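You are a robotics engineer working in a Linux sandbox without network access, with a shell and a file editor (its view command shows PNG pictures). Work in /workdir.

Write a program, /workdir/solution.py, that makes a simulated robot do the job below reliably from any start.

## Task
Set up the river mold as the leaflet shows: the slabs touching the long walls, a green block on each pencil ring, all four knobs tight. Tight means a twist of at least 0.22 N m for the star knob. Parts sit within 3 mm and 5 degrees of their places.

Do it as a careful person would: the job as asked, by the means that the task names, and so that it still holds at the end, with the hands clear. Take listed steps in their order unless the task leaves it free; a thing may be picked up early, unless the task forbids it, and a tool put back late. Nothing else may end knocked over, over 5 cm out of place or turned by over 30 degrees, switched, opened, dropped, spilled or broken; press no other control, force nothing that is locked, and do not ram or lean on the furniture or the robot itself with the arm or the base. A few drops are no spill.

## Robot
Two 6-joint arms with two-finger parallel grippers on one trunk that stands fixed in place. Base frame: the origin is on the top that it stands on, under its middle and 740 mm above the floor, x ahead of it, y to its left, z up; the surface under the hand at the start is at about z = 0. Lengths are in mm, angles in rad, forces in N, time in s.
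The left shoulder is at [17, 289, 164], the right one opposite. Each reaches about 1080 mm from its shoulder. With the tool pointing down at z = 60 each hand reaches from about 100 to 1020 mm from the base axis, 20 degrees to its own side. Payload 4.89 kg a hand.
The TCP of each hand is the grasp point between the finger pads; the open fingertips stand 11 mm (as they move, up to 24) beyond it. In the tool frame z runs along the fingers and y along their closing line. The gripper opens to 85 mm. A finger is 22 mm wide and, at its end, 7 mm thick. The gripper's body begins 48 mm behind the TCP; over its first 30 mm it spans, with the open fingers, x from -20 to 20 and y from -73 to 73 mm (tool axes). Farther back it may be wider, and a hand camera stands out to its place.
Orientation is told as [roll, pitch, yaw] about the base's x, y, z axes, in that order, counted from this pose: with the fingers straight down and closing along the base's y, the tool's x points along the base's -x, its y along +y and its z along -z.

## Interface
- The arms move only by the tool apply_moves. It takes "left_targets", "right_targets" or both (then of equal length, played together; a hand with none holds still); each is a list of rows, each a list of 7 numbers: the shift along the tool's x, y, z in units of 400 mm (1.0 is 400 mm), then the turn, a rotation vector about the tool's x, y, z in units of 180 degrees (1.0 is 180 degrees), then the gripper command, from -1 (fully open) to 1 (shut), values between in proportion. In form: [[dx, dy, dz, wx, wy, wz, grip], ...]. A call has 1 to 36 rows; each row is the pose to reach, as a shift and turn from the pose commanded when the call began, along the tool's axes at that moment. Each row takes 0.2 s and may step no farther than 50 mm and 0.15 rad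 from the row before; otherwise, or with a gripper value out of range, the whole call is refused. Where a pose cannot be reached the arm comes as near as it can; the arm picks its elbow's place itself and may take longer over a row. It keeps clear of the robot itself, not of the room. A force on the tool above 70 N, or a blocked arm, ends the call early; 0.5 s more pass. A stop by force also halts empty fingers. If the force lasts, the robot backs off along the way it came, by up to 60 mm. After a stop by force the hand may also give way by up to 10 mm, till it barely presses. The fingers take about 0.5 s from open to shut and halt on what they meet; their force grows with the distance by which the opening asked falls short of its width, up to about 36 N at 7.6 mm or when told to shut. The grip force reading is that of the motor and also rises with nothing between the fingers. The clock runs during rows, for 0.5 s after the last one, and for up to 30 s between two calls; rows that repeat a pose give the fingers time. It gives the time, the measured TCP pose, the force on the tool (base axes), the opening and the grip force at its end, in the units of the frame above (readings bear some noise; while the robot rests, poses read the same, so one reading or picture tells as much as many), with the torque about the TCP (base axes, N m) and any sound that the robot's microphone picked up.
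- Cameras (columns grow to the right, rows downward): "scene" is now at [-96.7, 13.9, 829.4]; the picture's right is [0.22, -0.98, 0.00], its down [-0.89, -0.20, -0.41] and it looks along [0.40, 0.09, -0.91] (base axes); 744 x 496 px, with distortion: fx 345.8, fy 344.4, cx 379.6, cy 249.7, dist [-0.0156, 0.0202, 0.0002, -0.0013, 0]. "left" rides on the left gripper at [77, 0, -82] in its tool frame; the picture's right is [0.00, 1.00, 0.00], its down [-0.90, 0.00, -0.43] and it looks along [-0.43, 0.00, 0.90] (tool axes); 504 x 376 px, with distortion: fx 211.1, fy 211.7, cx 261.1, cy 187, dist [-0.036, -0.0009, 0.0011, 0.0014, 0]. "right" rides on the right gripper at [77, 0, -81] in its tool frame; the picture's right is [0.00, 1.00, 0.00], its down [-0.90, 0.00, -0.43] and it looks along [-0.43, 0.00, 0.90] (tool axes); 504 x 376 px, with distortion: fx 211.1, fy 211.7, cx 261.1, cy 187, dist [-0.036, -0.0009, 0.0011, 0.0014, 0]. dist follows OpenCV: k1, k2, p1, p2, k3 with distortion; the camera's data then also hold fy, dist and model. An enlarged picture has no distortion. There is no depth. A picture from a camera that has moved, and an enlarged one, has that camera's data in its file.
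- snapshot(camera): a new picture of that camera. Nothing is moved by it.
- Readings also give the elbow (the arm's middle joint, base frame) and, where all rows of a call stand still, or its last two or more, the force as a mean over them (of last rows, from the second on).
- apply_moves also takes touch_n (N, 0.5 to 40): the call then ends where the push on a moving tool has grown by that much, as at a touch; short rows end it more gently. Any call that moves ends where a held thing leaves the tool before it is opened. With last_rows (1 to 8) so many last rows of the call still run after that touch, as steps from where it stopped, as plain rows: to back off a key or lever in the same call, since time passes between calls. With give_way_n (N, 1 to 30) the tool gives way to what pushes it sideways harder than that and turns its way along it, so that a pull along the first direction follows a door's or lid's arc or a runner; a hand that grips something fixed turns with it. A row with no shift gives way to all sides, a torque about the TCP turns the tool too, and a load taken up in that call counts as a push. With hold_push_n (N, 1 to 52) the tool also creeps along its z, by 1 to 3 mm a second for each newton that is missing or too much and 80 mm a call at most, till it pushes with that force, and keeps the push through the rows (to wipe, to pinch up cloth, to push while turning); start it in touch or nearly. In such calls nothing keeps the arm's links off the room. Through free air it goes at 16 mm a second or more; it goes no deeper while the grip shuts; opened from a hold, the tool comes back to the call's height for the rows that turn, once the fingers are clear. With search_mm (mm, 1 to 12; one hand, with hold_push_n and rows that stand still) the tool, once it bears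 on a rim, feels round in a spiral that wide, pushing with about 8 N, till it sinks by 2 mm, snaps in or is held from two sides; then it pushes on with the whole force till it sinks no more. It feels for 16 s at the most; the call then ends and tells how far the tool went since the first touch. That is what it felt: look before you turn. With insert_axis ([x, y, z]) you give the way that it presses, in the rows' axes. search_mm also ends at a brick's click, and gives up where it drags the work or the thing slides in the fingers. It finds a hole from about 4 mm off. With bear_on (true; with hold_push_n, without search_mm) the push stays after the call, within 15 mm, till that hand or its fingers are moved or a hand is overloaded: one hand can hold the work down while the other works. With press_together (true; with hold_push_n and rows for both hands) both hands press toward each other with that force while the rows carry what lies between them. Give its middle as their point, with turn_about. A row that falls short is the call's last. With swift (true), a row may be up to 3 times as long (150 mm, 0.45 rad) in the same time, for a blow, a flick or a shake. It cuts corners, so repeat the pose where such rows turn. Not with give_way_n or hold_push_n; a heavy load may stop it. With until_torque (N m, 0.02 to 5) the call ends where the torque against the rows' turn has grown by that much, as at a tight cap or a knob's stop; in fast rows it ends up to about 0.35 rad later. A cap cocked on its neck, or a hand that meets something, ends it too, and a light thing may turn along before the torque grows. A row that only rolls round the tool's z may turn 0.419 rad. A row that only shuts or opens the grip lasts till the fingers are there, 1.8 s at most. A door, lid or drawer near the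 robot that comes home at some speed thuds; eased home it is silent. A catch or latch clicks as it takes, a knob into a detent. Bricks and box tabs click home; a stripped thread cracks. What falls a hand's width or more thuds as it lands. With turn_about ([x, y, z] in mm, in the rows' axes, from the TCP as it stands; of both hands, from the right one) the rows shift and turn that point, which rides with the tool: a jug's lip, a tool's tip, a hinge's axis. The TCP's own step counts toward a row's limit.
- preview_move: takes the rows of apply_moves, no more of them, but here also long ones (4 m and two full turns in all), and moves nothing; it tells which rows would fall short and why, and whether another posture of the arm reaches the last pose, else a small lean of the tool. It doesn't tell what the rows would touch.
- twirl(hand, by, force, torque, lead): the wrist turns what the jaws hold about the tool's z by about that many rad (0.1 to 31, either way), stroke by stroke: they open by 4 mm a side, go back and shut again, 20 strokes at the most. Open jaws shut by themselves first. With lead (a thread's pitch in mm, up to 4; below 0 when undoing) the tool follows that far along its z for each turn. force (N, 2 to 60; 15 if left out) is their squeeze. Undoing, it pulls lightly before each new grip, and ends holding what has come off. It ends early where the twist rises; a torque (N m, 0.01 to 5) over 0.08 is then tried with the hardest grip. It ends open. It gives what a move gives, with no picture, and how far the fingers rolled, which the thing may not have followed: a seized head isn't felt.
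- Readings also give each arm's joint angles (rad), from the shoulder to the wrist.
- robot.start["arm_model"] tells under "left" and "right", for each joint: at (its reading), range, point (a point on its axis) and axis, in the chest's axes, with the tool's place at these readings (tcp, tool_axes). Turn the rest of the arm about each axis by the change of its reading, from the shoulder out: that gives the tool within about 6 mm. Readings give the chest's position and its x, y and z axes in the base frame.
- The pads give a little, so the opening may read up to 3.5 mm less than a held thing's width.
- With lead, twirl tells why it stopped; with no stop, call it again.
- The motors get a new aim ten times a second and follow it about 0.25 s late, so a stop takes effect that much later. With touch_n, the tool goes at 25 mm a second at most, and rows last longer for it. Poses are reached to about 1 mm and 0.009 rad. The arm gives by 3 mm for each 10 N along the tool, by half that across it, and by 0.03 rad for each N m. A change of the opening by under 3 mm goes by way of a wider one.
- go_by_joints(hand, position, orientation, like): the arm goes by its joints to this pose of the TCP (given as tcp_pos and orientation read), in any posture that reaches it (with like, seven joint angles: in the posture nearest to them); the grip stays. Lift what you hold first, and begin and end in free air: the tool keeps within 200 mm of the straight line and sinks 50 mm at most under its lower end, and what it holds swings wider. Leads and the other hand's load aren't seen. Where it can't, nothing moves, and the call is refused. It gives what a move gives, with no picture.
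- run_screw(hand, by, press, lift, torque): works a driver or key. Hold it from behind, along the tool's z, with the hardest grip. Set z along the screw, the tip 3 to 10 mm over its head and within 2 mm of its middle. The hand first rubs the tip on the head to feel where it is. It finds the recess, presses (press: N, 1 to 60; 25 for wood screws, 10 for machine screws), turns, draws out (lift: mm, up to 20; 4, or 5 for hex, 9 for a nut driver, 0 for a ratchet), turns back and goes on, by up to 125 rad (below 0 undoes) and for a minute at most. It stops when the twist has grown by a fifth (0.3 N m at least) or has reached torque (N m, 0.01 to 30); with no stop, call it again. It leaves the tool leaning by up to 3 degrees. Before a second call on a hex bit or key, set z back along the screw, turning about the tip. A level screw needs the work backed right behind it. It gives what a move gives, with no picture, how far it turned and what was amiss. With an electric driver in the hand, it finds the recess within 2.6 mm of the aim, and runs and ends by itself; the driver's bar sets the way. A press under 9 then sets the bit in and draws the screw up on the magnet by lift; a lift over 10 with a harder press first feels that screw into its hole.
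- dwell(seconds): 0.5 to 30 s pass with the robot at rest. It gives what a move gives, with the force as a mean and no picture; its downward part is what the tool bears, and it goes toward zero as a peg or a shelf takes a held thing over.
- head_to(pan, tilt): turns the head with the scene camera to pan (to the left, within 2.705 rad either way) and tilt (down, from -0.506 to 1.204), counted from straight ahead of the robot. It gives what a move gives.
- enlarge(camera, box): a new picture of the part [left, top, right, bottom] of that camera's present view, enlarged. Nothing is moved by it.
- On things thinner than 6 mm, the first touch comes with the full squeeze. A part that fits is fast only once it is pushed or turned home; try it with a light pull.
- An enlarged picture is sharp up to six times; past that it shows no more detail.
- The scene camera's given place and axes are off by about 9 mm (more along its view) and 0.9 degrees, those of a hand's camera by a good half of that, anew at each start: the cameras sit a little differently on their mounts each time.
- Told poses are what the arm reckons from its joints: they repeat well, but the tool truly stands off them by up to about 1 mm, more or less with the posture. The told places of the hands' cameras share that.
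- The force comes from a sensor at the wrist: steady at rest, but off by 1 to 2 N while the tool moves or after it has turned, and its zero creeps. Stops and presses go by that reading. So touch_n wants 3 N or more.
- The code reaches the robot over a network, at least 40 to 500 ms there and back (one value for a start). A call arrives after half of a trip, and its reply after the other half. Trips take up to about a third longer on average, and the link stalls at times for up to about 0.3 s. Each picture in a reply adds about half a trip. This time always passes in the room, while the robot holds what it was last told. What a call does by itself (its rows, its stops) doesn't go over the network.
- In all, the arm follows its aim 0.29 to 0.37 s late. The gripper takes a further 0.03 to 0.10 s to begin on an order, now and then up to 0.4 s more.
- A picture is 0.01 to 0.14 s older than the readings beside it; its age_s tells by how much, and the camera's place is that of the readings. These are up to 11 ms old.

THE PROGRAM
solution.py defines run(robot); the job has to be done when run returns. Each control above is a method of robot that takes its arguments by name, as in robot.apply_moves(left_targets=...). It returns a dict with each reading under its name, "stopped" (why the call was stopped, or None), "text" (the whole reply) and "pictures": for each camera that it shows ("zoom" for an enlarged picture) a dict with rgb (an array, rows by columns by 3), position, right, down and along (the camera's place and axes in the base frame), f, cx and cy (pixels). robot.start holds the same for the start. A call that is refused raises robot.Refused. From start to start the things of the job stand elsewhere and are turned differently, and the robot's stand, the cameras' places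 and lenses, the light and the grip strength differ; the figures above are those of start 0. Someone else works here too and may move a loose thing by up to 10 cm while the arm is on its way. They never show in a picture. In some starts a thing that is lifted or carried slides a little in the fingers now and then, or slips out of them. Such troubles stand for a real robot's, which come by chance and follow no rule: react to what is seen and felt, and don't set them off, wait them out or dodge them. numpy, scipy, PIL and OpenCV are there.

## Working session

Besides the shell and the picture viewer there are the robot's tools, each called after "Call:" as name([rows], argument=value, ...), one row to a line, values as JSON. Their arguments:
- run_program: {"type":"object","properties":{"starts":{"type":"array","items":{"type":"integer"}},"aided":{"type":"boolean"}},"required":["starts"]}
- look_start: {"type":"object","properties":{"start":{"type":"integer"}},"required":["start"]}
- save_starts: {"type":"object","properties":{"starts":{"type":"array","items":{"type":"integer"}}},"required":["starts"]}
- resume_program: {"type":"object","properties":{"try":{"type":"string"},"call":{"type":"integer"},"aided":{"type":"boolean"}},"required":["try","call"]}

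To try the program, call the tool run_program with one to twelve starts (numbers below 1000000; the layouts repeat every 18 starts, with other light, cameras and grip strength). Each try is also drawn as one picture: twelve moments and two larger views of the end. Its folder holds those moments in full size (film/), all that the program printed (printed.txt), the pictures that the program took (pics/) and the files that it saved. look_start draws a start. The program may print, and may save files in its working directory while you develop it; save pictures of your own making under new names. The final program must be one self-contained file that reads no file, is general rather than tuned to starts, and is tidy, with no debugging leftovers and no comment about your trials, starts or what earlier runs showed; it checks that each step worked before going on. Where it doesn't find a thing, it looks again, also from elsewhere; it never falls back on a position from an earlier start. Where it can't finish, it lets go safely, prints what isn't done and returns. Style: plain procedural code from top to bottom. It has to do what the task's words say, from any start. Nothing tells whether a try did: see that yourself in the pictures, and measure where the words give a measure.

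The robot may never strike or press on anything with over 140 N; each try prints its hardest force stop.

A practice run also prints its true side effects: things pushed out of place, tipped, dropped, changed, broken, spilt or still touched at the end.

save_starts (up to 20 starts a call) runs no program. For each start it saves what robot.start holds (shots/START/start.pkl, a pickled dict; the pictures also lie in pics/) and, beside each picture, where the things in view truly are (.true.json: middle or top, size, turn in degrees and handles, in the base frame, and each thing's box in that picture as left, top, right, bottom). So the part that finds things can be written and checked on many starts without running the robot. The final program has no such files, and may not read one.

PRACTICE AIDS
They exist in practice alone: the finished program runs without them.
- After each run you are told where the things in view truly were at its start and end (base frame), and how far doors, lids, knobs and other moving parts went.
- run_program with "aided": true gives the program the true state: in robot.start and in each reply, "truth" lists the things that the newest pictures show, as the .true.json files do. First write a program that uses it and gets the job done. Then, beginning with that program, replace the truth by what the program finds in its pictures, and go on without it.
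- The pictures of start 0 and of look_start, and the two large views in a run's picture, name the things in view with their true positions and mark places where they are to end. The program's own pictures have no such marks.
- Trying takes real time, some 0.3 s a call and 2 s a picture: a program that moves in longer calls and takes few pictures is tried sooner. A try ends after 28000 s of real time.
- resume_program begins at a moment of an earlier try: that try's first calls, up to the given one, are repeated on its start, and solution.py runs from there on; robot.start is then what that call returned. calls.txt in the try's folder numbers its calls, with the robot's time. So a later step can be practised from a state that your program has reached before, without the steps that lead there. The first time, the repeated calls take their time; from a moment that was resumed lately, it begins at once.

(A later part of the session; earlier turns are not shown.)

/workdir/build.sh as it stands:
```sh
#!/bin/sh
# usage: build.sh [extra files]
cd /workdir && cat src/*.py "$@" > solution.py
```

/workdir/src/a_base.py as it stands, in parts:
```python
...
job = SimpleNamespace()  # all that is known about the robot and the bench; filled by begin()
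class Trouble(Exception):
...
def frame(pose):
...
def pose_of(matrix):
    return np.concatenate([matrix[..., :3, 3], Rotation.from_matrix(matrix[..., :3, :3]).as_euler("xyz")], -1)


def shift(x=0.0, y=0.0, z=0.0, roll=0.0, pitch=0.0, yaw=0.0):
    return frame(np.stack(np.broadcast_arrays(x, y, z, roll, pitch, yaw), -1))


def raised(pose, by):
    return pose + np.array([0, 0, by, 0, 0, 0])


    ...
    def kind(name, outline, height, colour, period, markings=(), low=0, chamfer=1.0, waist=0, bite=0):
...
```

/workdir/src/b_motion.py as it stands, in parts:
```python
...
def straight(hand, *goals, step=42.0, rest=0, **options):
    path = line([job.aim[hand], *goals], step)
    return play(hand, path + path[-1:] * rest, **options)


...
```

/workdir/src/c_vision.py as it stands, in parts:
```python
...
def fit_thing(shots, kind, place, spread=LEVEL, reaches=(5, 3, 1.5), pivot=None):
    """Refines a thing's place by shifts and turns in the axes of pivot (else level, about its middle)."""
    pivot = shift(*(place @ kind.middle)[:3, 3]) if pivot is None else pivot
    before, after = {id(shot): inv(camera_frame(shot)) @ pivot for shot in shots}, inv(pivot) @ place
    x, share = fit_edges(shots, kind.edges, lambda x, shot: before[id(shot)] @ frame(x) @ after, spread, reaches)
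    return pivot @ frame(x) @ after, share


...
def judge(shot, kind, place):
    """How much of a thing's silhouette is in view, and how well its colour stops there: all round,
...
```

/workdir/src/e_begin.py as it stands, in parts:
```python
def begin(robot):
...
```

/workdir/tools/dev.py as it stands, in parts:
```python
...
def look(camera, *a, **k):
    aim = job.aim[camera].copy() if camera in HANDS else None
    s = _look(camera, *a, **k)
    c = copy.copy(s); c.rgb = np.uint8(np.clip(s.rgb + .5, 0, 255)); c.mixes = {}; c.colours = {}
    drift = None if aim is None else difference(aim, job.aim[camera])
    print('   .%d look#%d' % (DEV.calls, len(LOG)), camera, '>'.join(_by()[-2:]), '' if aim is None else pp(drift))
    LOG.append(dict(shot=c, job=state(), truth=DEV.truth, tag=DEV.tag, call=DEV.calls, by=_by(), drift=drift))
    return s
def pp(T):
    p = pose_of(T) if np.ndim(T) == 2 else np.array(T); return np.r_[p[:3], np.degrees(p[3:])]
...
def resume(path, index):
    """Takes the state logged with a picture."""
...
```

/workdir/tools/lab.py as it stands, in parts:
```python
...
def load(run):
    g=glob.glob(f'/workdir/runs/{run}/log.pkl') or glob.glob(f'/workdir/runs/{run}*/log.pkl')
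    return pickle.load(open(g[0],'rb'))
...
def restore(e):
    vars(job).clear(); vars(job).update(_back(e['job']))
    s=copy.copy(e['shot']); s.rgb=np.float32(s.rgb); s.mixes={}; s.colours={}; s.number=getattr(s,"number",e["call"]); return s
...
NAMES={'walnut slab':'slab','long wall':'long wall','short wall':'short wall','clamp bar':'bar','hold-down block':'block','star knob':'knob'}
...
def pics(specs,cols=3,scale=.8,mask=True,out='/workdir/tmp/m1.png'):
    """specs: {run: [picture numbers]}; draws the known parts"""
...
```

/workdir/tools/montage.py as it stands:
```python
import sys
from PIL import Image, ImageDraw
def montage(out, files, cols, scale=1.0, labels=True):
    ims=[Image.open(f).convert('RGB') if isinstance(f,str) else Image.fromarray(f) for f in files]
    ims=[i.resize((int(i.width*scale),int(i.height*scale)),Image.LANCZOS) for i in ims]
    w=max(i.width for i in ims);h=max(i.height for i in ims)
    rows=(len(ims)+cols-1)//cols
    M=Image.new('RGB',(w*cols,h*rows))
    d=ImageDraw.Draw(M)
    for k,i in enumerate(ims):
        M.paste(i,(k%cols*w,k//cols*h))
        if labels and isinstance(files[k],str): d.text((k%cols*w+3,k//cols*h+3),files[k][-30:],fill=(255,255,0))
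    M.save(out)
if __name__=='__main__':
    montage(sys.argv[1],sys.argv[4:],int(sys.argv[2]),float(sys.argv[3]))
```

```bash
cd /workdir
cat > tools/x1.py <<'E'
def run(robot):
    begin(robot); resume('/workdir/runs/013_start9/log.pkl', 41); job.reply = robot.start
    h = 'right'; look(h); top = job.aim[h].copy(); p = job.load[h]
    def where():
        t = min([t for t in DEV.truth if t['name'] == 'short wall'], key=lambda t: t['centre'][1])
        print('TRUE', t['centre'], t['tilt'], t['foot_top_z'], [(t['centre'], t['yaw']) for t in DEV.truth if t['name'] == 'long wall'])
    where()
    for dx, dy in ((2.5, 0), (2.5, 1.2), (2.5, -1.2), (3.5, 0), (1.5, 0), (2.5, 2.2), (4.3, 0), (0.7, 0), (0, 0)):
        print('TRY', dx, dy)
        a = top + (dx, dy, -9, 0, 0, 0)
        straight(h, a, step=5, rest=2); look(h); straight(h, a, step=5, rest=3)
        for down in (8, 12):
            straight(h, raised(a, -down), step=3, rest=3, touch_n=14)
        look(h); where()
        straight(h, raised(job.aim[h], 21), step=5, rest=2)
E
./build.sh tools/x1.py tools/dev.py; sed -n 100,106p runs/013_start9/calls.txt | cut -c1-150
```

```text
100 181.4 s apply_moves
101 184.9 s apply_moves
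102 186.4 s apply_moves
103 186.6 s snapshot
104 189.3 s apply_moves
105 200.5 s apply_moves
106 201.8 s apply_moves
```

Call:
resume_program(try="013_start9", call=103, aided=true)

```text
start 9: the program ran to its end; ended at 273 s after 64 calls; force stops 0; side effects: mould end1 is still touched; picture: runs/014_start9/film.png
truly, at the start (base frame, mm): walnut slab middle [366.0, 307.0, 10.0], turned 1.0 degrees; long wall middle [374.0, 502.0, 22.0], turned -8.0 degrees; short wall middle [411.0, -149.0, 22.0], turned 86.0 degrees; clamp bar middle [498.0, -269.0, 7.0], turned -87.0 degrees; walnut slab middle [340.0, 419.0, 10.0], turned 2.0 degrees; long wall middle [267.0, 620.0, 22.0], turned -8.0 degrees; short wall middle [368.0, -430.0, 22.0], turned 162.0 degrees; clamp bar middle [453.0, -327.0, 7.0], turned -90.0 degrees; hold-down block middle [197.0, 13.0, 12.0], turned -36.0 degrees; hold-down block middle [309.0, -312.0, 12.0], turned -4.0 degrees; hold-down block middle [240.0, -206.0, 12.0], turned -26.0 degrees; hold-down block middle [53.0, -278.0, 12.0], turned -58.0 degrees; star knob middle [369.0, -208.0, 10.0], turned 151.0 degrees; star knob middle [479.0, -458.0, 10.0], turned -164.0 degrees; star knob middle [304.0, -210.0, 10.0], turned 162.0 degrees; star knob middle [533.0, -145.0, 10.0], turned 56.0 degrees
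truly, at the end (base frame, mm): walnut slab middle [366.0, 307.0, 10.0], turned 1.0 degrees; long wall middle [283.0, 91.0, 40.0], turned 90.0 degrees; short wall middle [367.0, 226.0, 40.0], turned 90.0 degrees; clamp bar middle [498.0, -269.0, 7.0], turned -87.0 degrees; walnut slab middle [340.0, 419.0, 10.0], turned 2.0 degrees; long wall middle [453.0, 90.0, 40.0], turned -90.0 degrees; short wall middle [366.0, -46.0, 97.0], turned 89.0 degrees; clamp bar middle [453.0, -327.0, 7.0], turned -90.0 degrees; hold-down block middle [197.0, 13.0, 12.0], turned -36.0 degrees; hold-down block middle [309.0, -312.0, 12.0], turned -4.0 degrees; hold-down block middle [240.0, -206.0, 12.0], turned -26.0 degrees; hold-down block middle [53.0, -278.0, 12.0], turned -58.0 degrees; star knob middle [369.0, -208.0, 10.0], turned 151.0 degrees; star knob middle [479.0, -458.0, 10.0], turned -164.0 degrees; star knob middle [304.0, -210.0, 10.0], turned 162.0 degrees; star knob middle [533.0, -145.0, 10.0], turned 56.0 degrees
   .167 t=272.9 r  [370.7 -45.8 121.9  -0.2  17.3  -0.7] F [-0.2, 0.2, -1.1] T [-0.05, -0.01, 0.01] w 12.0 
real 175 cpu 1 pictures 19
```

```bash
cd /workdir && grep -v look# runs/014_start9/log.txt | sed 's/  */ /g; s/t=[0-9.]* r//; s/w 12.0//' | cut -c1-150
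```

```text
TRUE [366.0, -45.0, 97.0] 0 [75.0, 119.0] [([283.0, 90.0, 40.0], 90.0), ([453.0, 91.0, 40.0], -90.0)]
TRY 2.5 0
 .105  [373.8 -44.4 112.6 -0.2 17.3 -0.7] F [0.8, 0.1, -0.7] T [0.0, 0.11, -0.01]  
 .107  [374.2 -45.6 113.2 -0.3 17.3 -0.7] F [-0.4, -0.5, -1.3] T [0.07, -0.03, -0.03]  
 .108  [374.1 -45.5 105. -0.2 17.3 -0.5] F [0.4, 0.9, -0.4] T [-0.07, 0.05, 0.11]  
 .109  [373.9 -45.8 101.4 -0.2 17.3 -0.6] F [0.0, -0.2, -1.0] T [0.05, -0.01, 0.02]  
TRUE [369.0, -46.0, 76.0] 0 [54.0, 99.0] [([283.0, 90.0, 40.0], 90.0), ([453.0, 90.0, 40.0], -90.0)]
 .111  [373.7 -45.8 122.1 -0.2 17.3 -0.7] F [-0.2, -0.8, -1.5] T [0.1, -0.01, -0.03]  
TRY 2.5 1.2
 .112  [373.2 -43.8 112.6 -0.2 17.3 -0.7] F [0.1, -0.2, -1.2] T [0.03, 0.04, 0.0]  
 .114  [373.2 -43.8 112.7 -0.2 17.3 -0.7] F [0.2, 0.2, -1.4] T [-0.02, 0.06, 0.02]  
 .115  [373.9 -44.4 104.6 -0.4 17.3 -0.5] F [-0.7, -3.4, -0.7] T [0.03, -0.07, 0.11]  
 .116  [374. -44.9 101. -0.3 17.3 -0.5] F [0.1, -0.9, -0.5] T [-0.05, 0.0, 0.1]  
TRUE [369.0, -45.0, 76.0] 1 [54.0, 98.0] [([283.0, 91.0, 40.0], 90.0), ([453.0, 90.0, 40.0], -90.0)]
 .118  [373.1 -44.3 121.2 -0.2 17.3 -0.7] F [0.7, 0.8, -1.1] T [-0.1, 0.11, 0.01]  
TRY 2.5 -1.2
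 .119  [373.5 -45.4 112.6 -0.2 17.3 -0.7] F [0.6, 0.4, -1.3] T [-0.04, 0.13, -0.01]  
 .121  [373.5 -46.6 113. -0.3 17.3 -0.7] F [-0.5, 1.1, -1.4] T [-0.14, -0.04, 0.03]  
 .122  [373.2 -46.7 105.4 0. 17.3 -0.4] F [0.0, 2.5, 0.5] T [0.18, 0.02, 0.1]  
 .123  [372.9 -46.3 100.4 -0.2 17.3 -0.6] F [0.3, 0.6, -0.6] T [0.05, 0.05, 0.05]  
TRUE [368.0, -46.0, 75.0] 0 [53.0, 98.0] [([283.0, 90.0, 40.0], 90.0), ([453.0, 89.0, 40.0], -90.0)]
 .125  [373.6 -46.6 122.3 -0.2 17.3 -0.7] F [0.2, -0.1, -1.1] T [0.02, 0.03, 0.0]  
TRY 3.5 0
 .126  [374.7 -46.4 112.8 -0.2 17.3 -0.7] F [0.6, -0.3, -1.2] T [0.04, 0.08, -0.02]  
 .128  [374.6 -45.1 112.8 -0.3 17.3 -0.7] F [0.9, -0.4, -0.6] T [0.06, 0.1, -0.02]  
 .129  [374.4 -45.2 104.9 -0.3 17.3 -0.6] F [-0.4, -0.4, -0.2] T [-0.03, -0.09, 0.05]  
 .130  [374.4 -45.2 101. -0.3 17.3 -0.6] F [-0.5, -0.3, -1.3] T [-0.01, -0.05, 0.0]  
TRUE [369.0, -45.0, 76.0] 0 [53.0, 98.0] [([283.0, 91.0, 40.0], 90.0), ([453.0, 90.0, 40.0], -90.0)]
 .132  [374.8 -44.3 121.5 -0.2 17.3 -0.7] F [-0.2, -0.3, -2.1] T [0.03, 0.02, -0.01]  
TRY 1.5 0
 .133  [372.4 -44.9 112.5 -0.2 17.3 -0.7] F [-0.4, 0.3, -1.6] T [-0.05, -0.02, 0.0]  
 .135  [372.4 -44.9 112.5 -0.3 17.3 -0.7] F [-0.2, -0.1, -1.3] T [0.0, -0.03, -0.01]  
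 .136  [372.7 -45. 105.1 -0.3 17.3 -0.6] F [-0.3, 0.6, -0.7] T [-0.1, -0.05, 0.07]  
 .137  [372.8 -45. 101.3 -0.3 17.3 -0.6] F [0.4, -0.9, -0.4] T [0.1, 0.04, -0.05]  
TRUE [368.0, -45.0, 76.0] 0 [54.0, 99.0] [([283.0, 91.0, 40.0], 90.0), ([453.0, 90.0, 40.0], -90.0)]
 .139  [372.6 -45.4 121.8 -0.2 17.3 -0.7] F [0.6, -0.4, -0.3] T [0.05, 0.09, -0.05]  
TRY 2.5 2.2
 .140  [373.1 -43.1 112.5 -0.2 17.3 -0.7] F [0.0, 0.0, -0.4] T [0.0, -0.01, 0.0]  
 .142  [373.8 -43. 113. -0.3 17.3 -0.7] F [-0.1, -0.5, 0.3] T [0.07, -0.04, -0.03]  
 .143  [374.2 -42.9 109. -0.2 17.1 -0.6] F [-1.8, -1.4, 9.6] T [-0.02, 0.07, -0.01]  
 .144  [374.3 -43. 108.9 -0.1 17.2 -0.6] F [-2.4, -2.9, 21.7] T [0.03, 0.08, 0.01]  
TRUE [369.0, -43.0, 84.0] 0 [62.0, 106.0] [([283.0, 91.0, 40.0], 90.0), ([453.0, 90.0, 40.0], -90.0)]
 .146  [373.3 -43.4 121.9 -0.2 17.3 -0.7] F [0.4, 0.0, -1.2] T [0.0, 0.06, -0.02]  
TRY 4.3 0
 .147  [375.7 -44.6 112.3 -0.3 17.3 -0.7] F [0.4, -0.3, -0.5] T [0.02, 0.03, -0.01]  
 .149  [375.7 -44.6 113.3 -0.3 17.3 -0.7] F [0.0, -0.2, -0.2] T [0.0, -0.05, -0.03]  
 .150  [375.1 -45.2 106.8 -0.3 17. -0.5] F [-2.4, -0.7, 3.8] T [-0.04, -0.14, 0.08]  
 .151  [374.1 -44.9 103. -0.3 17. -0.6] F [-4.8, -0.6, 4.8] T [-0.13, -0.27, 0.07]  
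TRUE [369.0, -45.0, 78.0] 3 [52.0, 104.0] [([283.0, 91.0, 40.0], 90.0), ([453.0, 90.0, 40.0], -90.0)]
 .153  [376. -45.5 121.9 -0.2 17.3 -0.7] F [0.2, -0.2, -0.1] T [0.02, 0.0, -0.02]  
TRY 0.7 0
 .154  [372.9 -45.5 111. -0.2 17.3 -0.7] F [-0.1, -0.4, -1.1] T [0.04, -0.02, -0.02]  
 .156  [372. -45.6 112.6 -0.2 17.3 -0.7] F [0.7, -0.4, -0.5] T [0.05, 0.06, -0.02]  
 .157  [371.8 -45.9 104.3 -0.2 17.3 -0.7] F [-1.1, -0.1, -0.2] T [0.03, -0.16, 0.0]  
 .158  [371.8 -45.9 100.7 -0.2 17.3 -0.7] F [1.3, 0.7, -1.1] T [-0.09, 0.18, 0.02]  
TRUE [367.0, -46.0, 76.0] 3 [50.0, 102.0] [([283.0, 91.0, 40.0], 90.0), ([453.0, 90.0, 40.0], -90.0)]
 .160  [371.6 -45.9 121.6 -0.3 17.3 -0.7] F [0.6, 0.5, -1.0] T [-0.07, 0.07, 0.02]  
TRY 0 0
 .161  [371.4 -44.8 112.8 -0.2 17.3 -0.7] F [0.2, 0.2, -1.3] T [-0.04, 0.04, 0.01]  
 .163  [370.3 -45. 112.5 -0.2 17.3 -0.7] F [0.6, 0.9, -1.0] T [-0.13, 0.07, 0.06]  
 .164  [370.9 -45.5 104.9 -0.2 17.3 -0.7] F [-0.2, 0.0, -1.0] T [0.01, -0.02, 0.0]  
 .165  [371.1 -45.5 101.1 -0.2 17.3 -0.7] F [0.5, -0.2, -0.7] T [0.01, 0.04, 0.01]  
TRUE [366.0, -46.0, 76.0] 3 [51.0, 102.0] [([283.0, 91.0, 40.0], 90.0), ([453.0, 90.0, 40.0], -90.0)]
 .167  [370.7 -45.8 121.9 -0.2 17.3 -0.7] F [-0.2, 0.2, -1.1] T [-0.05, -0.01, 0.01]  
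real 175 cpu 1 pictures 19
```

```bash
cd /workdir && awk '/PICK knob/{c++} c==2' runs/013_start3/log.txt | grep -v '^left_\|^right_\|^chest\|^head\|^clock' | sed 's/  */ /g' | cut -c1-330 | tail -22; ./pr 013 'tighten' 260 | grep '\[[0-9]* t' | sed 's/.*tighten//' | cut -c1-220 | head -30
cat > tmp/v8.py <<'E'
from lab import *
sp={}
for r in ('013_start3','013_start15'):
    L=load(r); sp[r]=[k for k,e in enumerate(L) if e['by'][-1:]==['push_slab']][1:4]+[k for k,e in enumerate(L) if e['by'][-1:]==['release']][6:9:2]+[len(L)-1]
pics(sp,3,1,False)
E
./py tmp/v8.py
```

```text
 .335 look#125 right insert>carry [ 0.18 0.55 0.06 -0.03 0.03 -0.02]
 [336 t=748.8 r insert>lower [453.2 160.3 109.8 -0.2 0.1 -1.2] F [0.5, 0.1, 0.2] T [-0.05, -0.01, 0.0] w 35.8 stopped in row 6 (right hand): TOUCH
 .337 t=750.4 r release>set_gap [453.2 160.3 109.8 -0.2 0.1 -1.2] F [-0.1, 0.1, -0.4] T [-0.03, -0.02, 0.01] w 41.6 
 .338 t=752.6 r release [452.7 160.5 180.4 -0.2 0.1 -1.2] F [-0.8, 0.5, -0.4] T [-0.06, -0.11, 0.0] w 41.6 
 .339 look#126 right release [-0.48 0.2 0.3 -0.01 -0.13 0.02]
 .340 t=754.5 r travel [452.6 160.1 139.9 0.3 0.1 -1.2] F [-0.2, 0.3, -0.2] T [-0.04, -0.04, 0.02] w 45.4 
 .341 look#127 right [-0.04 0.03 0.24 0.33 -0. 0.04]
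 .342 t=757.0 r lower [452.9 160.4 109.3 -0.2 0.1 -1.2] F [0.4, -0.1, 0.2] T [0.02, 0.07, 0.01] w 45.4 
 [343 t=822.1 r tighten [ 452.4 160.4 106.6 0. -0.2 -110.7] F [3.2, -1.0, 1.9] T [0.17, 0.4, -0.24] w 53.8 fingers rolled: 17.628 | strokes: 7
fingers rolled: 17.628
strokes: 7
 [344 t=885.4 r tighten [ 452.6 160.2 105.1 0. -0.4 -111.1] F [3.1, -2.3, 1.7] T [0.35, 0.42, -0.24] w 53.8 fingers rolled: 15.708 | strokes: 6
fingers rolled: 15.708
strokes: 6
 [345 t=921.0 r tighten [452.6 160.4 105.2 -0.4 0.4 26.6] F [-0.2, 0.5, -0.8] T [-0.09, -0.02, 0.05] w 53.8 fingers rolled: 4.468 | strokes: 4 | stopped: the twist at the wrist rose to the torque asked for
fingers rolled: 4.468
strokes: 4
stopped: the twist at the wrist rose to the torque asked for
 .346 t=922.6 r tighten [452.4 160.6 155.3 -0.4 0.4 26.6] F [-0.5, 0.6, 0.0] T [-0.1, -0.07, 0.04] w 53.8 
 .347 look#128 right tighten [-0.04 0.17 0.09 -0.06 -0.09 0.07]
 .348 t=927.8 r view>travel [ 584.6 -339.8 125.4 0.2 -0.1 -12. ] F [1.0, -0.3, 0.1] T [0.04, 0.14, -0.04] w 85.1 
 .349 look#129 right view [-1.5 -0.4 0.35 0.24 -0.13 -0.05]
 [283.8 160.8 106.4 -0.5 0.2 -98.9] F [8.4, 2.2, 2.9] T [-0.31, 1.14, -0.07] w 54.0 fingers rolled: 17.453 | strokes: 7
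 [283.7 160.6 103.3 0.4 0.4 -98.9] F [7.7, 2.2, 2.9] T [-0.31, 1.04, -0.09] w 53.6 fingers rolled: 15.708 | strokes: 6
 [283.7 160.6 101.8 -0.4 -0.7 40.6] F [-3.9, -1.6, -1.5] T [0.21, -0.5, -0.03] w 53.6 fingers rolled: 4.433 | strokes: 4 | stopped: the twist at the wrist rose to the torque asked for
 [ 453.5 160.6 108. 0.6 -0.6 -102.8] F [8.0, 3.1, 2.8] T [-0.43, 1.09, -0.08] w 52.8 fingers rolled: 17.453 | strokes: 7
 [ 453.4 160.1 105.2 0.7 -0.3 -102.6] F [8.1, 3.0, 2.9] T [-0.4, 1.08, -0.06] w 53.6 fingers rolled: 15.708 | strokes: 6
 [454.1 160.9 104.2 -0.8 -0.2 29.2] F [-2.9, -0.8, -1.2] T [0.1, -0.35, 0.01] w 52.8 fingers rolled: 4.869 | strokes: 4 | stopped: the twist at the wrist rose to the torque asked for
 [ 283.8 20.7 107.4 0.2 0.5 -108.3] F [8.7, 3.0, 2.8] T [-0.4, 1.13, -0.06] w 53.6 fingers rolled: 17.628 | strokes: 7
 [ 283.7 20.7 104.6 0.5 -0.1 -108.1] F [8.9, 2.9, 2.8] T [-0.38, 1.17, -0.06] w 53.6 fingers rolled: 15.708 | strokes: 6
 [283.9 20.7 104.1 -0.6 -0.4 38.1] F [-3.0, -1.4, -1.0] T [0.19, -0.45, 0.02] w 54.0 fingers rolled: 4.433 | strokes: 4 | stopped: the twist at the wrist rose to the torque asked for
 [ 454.2 20.3 106.3 -0.5 0.3 -119.1] F [8.9, 2.8, 3.4] T [-0.38, 1.19, -0.02] w 53.6 fingers rolled: 17.802 | strokes: 7
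 [ 453.5 19.8 103. 0. 0.4 -118.9] F [9.1, 3.0, 3.3] T [-0.42, 1.22, -0.06] w 53.6 fingers rolled: 15.708 | strokes: 6
 [453.8 20.4 101.7 0. -0.9 28.2] F [-2.5, -1.0, -0.9] T [0.16, -0.36, -0.01] w 52.4 fingers rolled: 4.433 | strokes: 4 | stopped: the twist at the wrist rose to the torque asked for
 [282.9 159.2 106.6 0.6 0. -91.5] F [0.6, 0.1, -3.6] T [-0.02, 0.01, 0.01] w 54.4 fingers rolled: 17.279 | strokes: 7
 [283. 160. 103.2 0.4 0. -91.5] F [0.5, 0.2, -3.4] T [-0.04, -0.01, 0.02] w 54.1 fingers rolled: 15.708 | strokes: 6
 [283.4 160.3 102.1 -0.5 -0.2 27.9] F [-0.1, 0.6, 1.1] T [-0.1, 0.02, -0.02] w 54.4 fingers rolled: 4.974 | strokes: 4 | stopped: the twist at the wrist rose to the torque asked for
 [ 453.2 160.1 106.8 -0.2 -0.8 -107.1] F [0.3, -0.5, -3.9] T [0.06, -0.03, 0.04] w 54.4 fingers rolled: 17.628 | strokes: 7
 [ 453.5 160.3 104.7 -0.8 -0.4 -107.2] F [0.8, -0.3, -4.1] T [0.04, 0.04, 0.03] w 54.4 fingers rolled: 15.708 | strokes: 6
 [453.1 159.8 104.5 0.3 1. 32.9] F [0.1, -0.4, 1.0] T [0.05, 0.03, 0.0] w 54.4 fingers rolled: 4.52 | strokes: 4 | stopped: the twist at the wrist rose to the torque asked for
 [ 283.2 20.2 106.9 -0.1 0.1 -107.6] F [0.5, -0.4, -4.1] T [0.04, 0.01, 0.02] w 54.1 fingers rolled: 17.628 | strokes: 7
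 [ 283.2 20.1 106.3 0.1 0.1 -107.8] F [0.3, -0.3, -3.9] T [0.03, -0.03, 0.03] w 54.4 fingers rolled: 15.708 | strokes: 6
 [283.2 19.9 105.4 -0.1 0.4 22. ] F [-0.1, 0.1, 0.3] T [-0.03, 0.0, 0.0] w 54.4 fingers rolled: 4.869 | strokes: 4 | stopped: the twist at the wrist rose to the torque asked for
 [ 453.2 20. 106. -0.5 0.7 -113. ] F [0.6, -0.1, -4.1] T [0.03, 0.0, 0.03] w 53.0 fingers rolled: 17.628 | strokes: 7
 [ 453. 19.7 103.4 -0.5 0.7 -113.1] F [0.6, -0.1, -3.9] T [0.04, 0.01, 0.02] w 52.4 fingers rolled: 15.708 | strokes: 6
 [453.2 19.9 102.9 1. 0. 27.2] F [-0.1, -0.1, 1.0] T [0.01, 0.02, -0.02] w 52.4 fingers rolled: 4.416 | strokes: 4 | stopped: the twist at the wrist rose to the torque asked for
 [282.4 159.7 107.5 0.2 -0.9 -91.8] F [2.3, -1.6, 1.4] T [0.25, 0.29, -0.21] w 52.5 fingers rolled: 17.279 | strokes: 7
 [283.1 160.2 104.4 0. -0.4 -91.6] F [2.3, -1.5, 1.8] T [0.25, 0.3, -0.21] w 53.1 fingers rolled: 15.708 | strokes: 6
 [282.5 160.1 103.5 -0.2 1.1 32.1] F [-0.7, 0.5, 0.5] T [-0.1, -0.1, 0.05] w 53.1 fingers rolled: 4.904 | strokes: 4 | stopped: the twist at the wrist rose to the torque asked for
 [ 452.4 160.4 106.6 0. -0.2 -110.7] F [3.2, -1.0, 1.9] T [0.17, 0.4, -0.24] w 53.8 fingers rolled: 17.628 | strokes: 7
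 [ 452.6 160.2 105.1 0. -0.4 -111.1] F [3.1, -2.3, 1.7] T [0.35, 0.42, -0.24] w 53.8 fingers rolled: 15.708 | strokes: 6
 [452.6 160.4 105.2 -0.4 0.4 26.6] F [-0.2, 0.5, -0.8] T [-0.09, -0.02, 0.05] w 53.8 fingers rolled: 4.468 | strokes: 4 | stopped: the twist at the wrist rose to the torque asked for
```

View /workdir/tmp/m1.png

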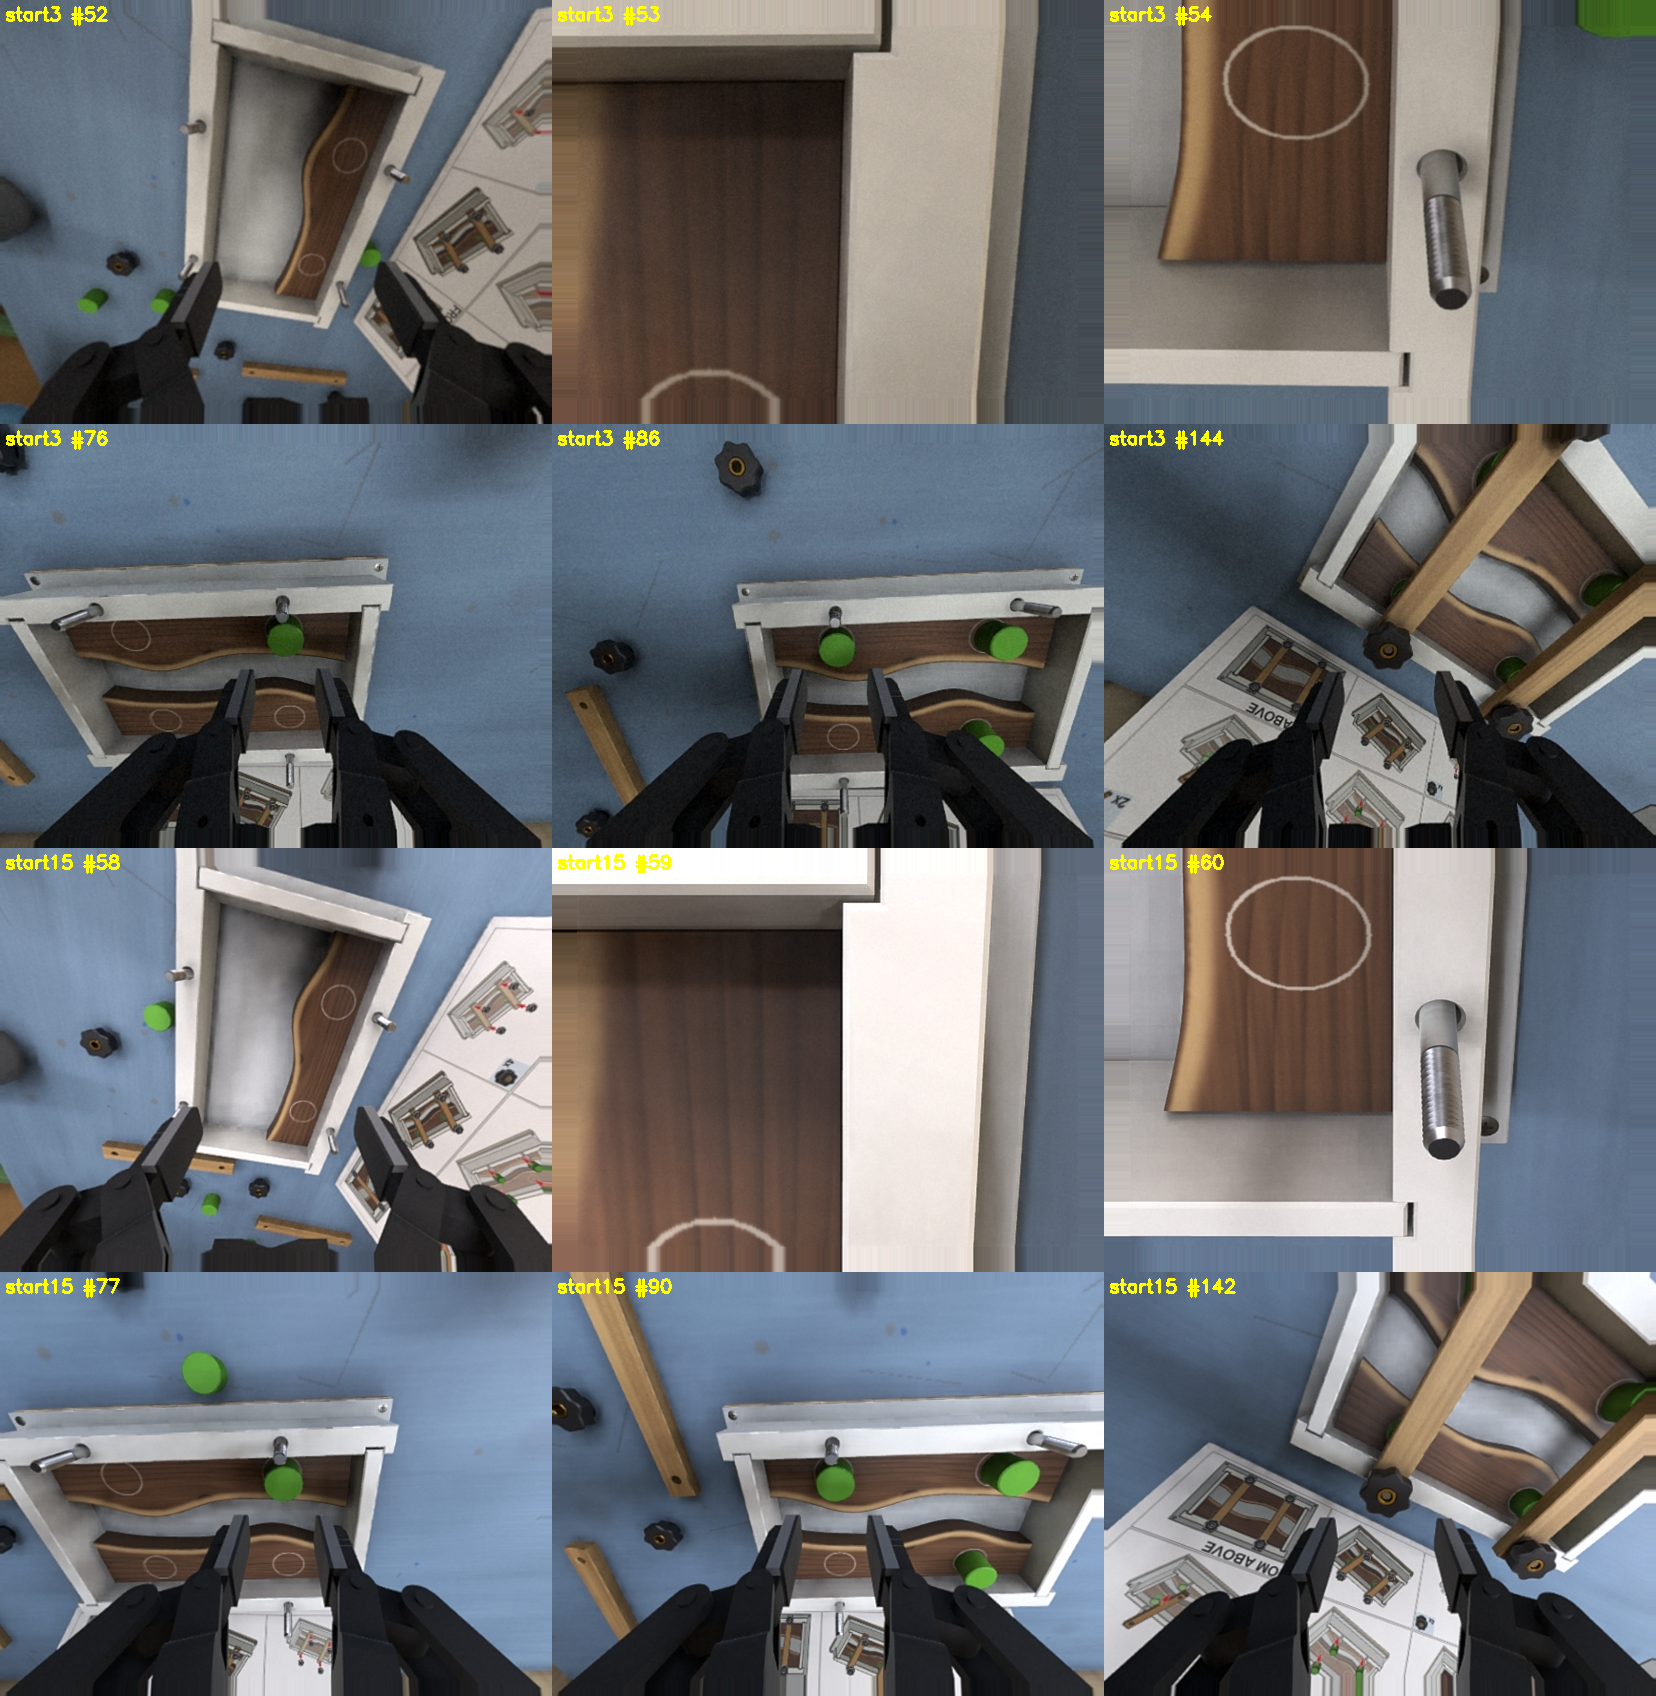

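```bash
cd /workdir && cat > tmp/v9.py <<'E'
from lab import *
def in_hand(shot,kind,held,reaches):
    pads=frame(job.aim[shot.camera])@shift(z=-12); place=frame(job.aim[shot.camera])@held
    F,share=fit_thing([shot],kind,place,(3,.5,4,.005,.06,.005),reaches,pads)
    return pose_of(inv(pads)@F@inv(place)@pads),share
R={}
for r in sorted(glob.glob('runs/01[23]_*')):
    L=load(r[5:])
    for k,e in enumerate(L):
        if e['by'][-1:]==['pick_up']: e0=e
        if e['by'][-1:]==['carry']:
            s=restore(e); h=s.camera; p=job.load[h]; out=[]
            for ee,re in ((e0,(2,1.5,1.5)),(e,(2,1.5,1.5)),(e,(8,6,4,3,2,1.5))):
                s=restore(ee); H=frame(job.aim[h]); c=(H@p.held@p.kind.middle)[:3,3]
                t=min([t for t in ee['truth'] if NAMES.get(t['name'])==p.kind.name],key=lambda t:norm(np.array(t['centre'])-c))
                out.append((*in_hand(s,p.kind,p.held,re),H[:3,:3].T@(t['centre']-c),t['tilt']))
            b=out[2] if out[2][1]>out[1][1]+.05 else out[1]
            d=pp(b[0]-out[0][0]); tr=out[1][2]-out[0][2]
            if norm(tr)>3: print('SLID',r[5:],k,p.kind.name,d[[0,2,4]].round(1),[round(o[1],2) for o in out],tr.round(1),b[3])
            else: R.setdefault(p.kind.name,[]).append(np.r_[d[[0,2,4]],d[0]+d[2],b[1],b[1]/out[0][1],pp(b[0])[[0,2,4]],pp(b[0])[0]+pp(b[0])[2]])
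        if e['by'][-1:]==['release'] and e['tag']=='block':
            s=restore(e); p=job.placed[-1]; F,sh=fit_thing([s],p.kind,p.frame); v=judge(s,p.kind,F)
            print('block',(F-p.frame)[:2,3].round(1),round(sh,2),round(v.score,2),end='; ')
print()
for k in R: print(k,len(R[k]),'\n',np.min(R[k],0),'\n',np.max(R[k],0))
E
./py tmp/v9.py
```

```text
SLID 012_start7 51 short wall [0.4 1.8 1.1] [1.0, 0.44, 0.47] [-0.4  0.2 -3.6] 1
SLID 012_start7 52 short wall [ 0.9  1.8 -0.1] [1.0, 0.46, 0.48] [-0.2  0.8 -4.4] 0
SLID 012_start7 53 short wall [0.9 1.4 1.2] [1.0, 0.45, 0.46] [-0.6  0.6 -4.2] 1
SLID 013_start15 53 slab [-2.2  0.8 -9.3] [1.0, 0.22, 0.98] [-0.8  0.9 -3. ] 9
SLID 013_start15 54 slab [-2.1  0.8 -9.3] [1.0, 0.18, 0.98] [-0.8  0.9 -3.5] 9
SLID 013_start15 55 slab [-2.2  0.8 -9.3] [1.0, 0.23, 0.98] [ 0.3  1.2 -4. ] 9
block [-0.5  0.6] 0.82 0.88; block [-0. -0.] 0.95 1.0; block [0.  0.7] 0.85 0.86; block [-0.   0.2] 0.91 1.0; SLID 013_start15 107 bar [ 0.  -3.7 -0.1] [1.0, 0.78, 0.95] [ 0.5 -0.7 -3.3] 0
SLID 013_start15 108 bar [ 0.1 -3.7 -0.1] [1.0, 0.78, 0.97] [ 0.9 -0.1 -3.2] 1
SLID 013_start15 109 bar [ 0.  -3.7 -0.1] [1.0, 0.76, 0.95] [ 0.7 -0.7 -3.9] 0
block [-0.2  0.7] 0.79 0.85; block [0.8 0.6] 0.9 1.0; block [-0.6  1.4] 0.72 1.0; block [0.5 1.2] 0.98 1.0; block [0.1 1.2] 0.75 0.85; block [-0.2  0.8] 0.96 1.0; block [-0.3  0.5] 0.85 1.0; block [0.7 0.3] 1.0 1.0; SLID 013_start3 104 bar [ 0.  -3.6 -0.1] [1.0, 0.95, 0.94] [ 0.5  0.2 -3.8] 0
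SLID 013_start3 105 bar [-0.2 -3.6 -0.2] [1.0, 0.96, 0.97] [ 0.6  0.  -3.6] 0
SLID 013_start3 117 knob [ 1.6  2.7 -0.2] [0.56, 0.29, 0.42] [ 0.5 -0.5  4.4] 0
SLID 013_start8 27 long wall [ 0.5 -2.4 -0.3] [0.94, 0.75, 0.75] [ 6.2  0.4 -3.8] 2
SLID 013_start8 28 long wall [ 0.3 -2.8 -1. ] [0.94, 0.77, 0.72] [ 6.2  0.5 -3.8] 2
SLID 013_start8 29 long wall [ 0.3 -2.7 -0.8] [0.94, 0.74, 0.77] [ 5.9  1.1 -3.9] 2
block [0.3 0.8] 0.8 0.88; block [-0.6 -0.3] 0.94 1.0; block [-0.2  0.8] 0.7 1.0; block [0.2 0.5] 1.0 1.0; 
long wall 43 
 [-1.04 -0.99 -1.12 -0.76  0.41  0.46 -0.83 -0.52 -1.08 -0.76] 
 [0.46 2.24 1.26 1.92 0.92 0.95 0.58 2.67 1.37 2.28]
short wall 37 
 [-2.47 -4.99 -2.78 -4.73  0.13  0.13 -2.28 -4.51 -2.38 -4.36] 
 [0.93 0.51 0.42 0.58 0.91 0.93 1.03 0.52 0.26 0.72]
slab 27 
 [-0.11 -0.48 -0.58 -0.47  0.85  0.88 -0.65 -0.61 -0.69 -0.96] 
 [ 0.14 -0.07  0.03 -0.03  1.    1.01  0.02  0.37  0.04  0.13]
block 33 
 [-0.57 -1.48 -0.55 -0.53  0.93  0.95 -0.1  -1.22 -0.87 -0.91] 
 [ 1.23  0.69  0.56  0.12  1.    2.15  1.33 -0.03  0.1   0.4 ]
bar 11 
 [-0.44 -0.36 -0.45 -0.7   0.87  0.91 -0.37 -0.22 -0.47 -0.38] 
 [0.05 0.85 0.   0.44 1.   1.04 0.04 0.84 0.06 0.5 ]
knob 28 
 [-0.67 -0.66 -0.68 -0.27  0.45  0.82 -1.34  0.18 -0.27 -0.42] 
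 [0.82 0.73 0.37 0.25 1.   1.18 0.45 2.1  0.43 0.98]
```

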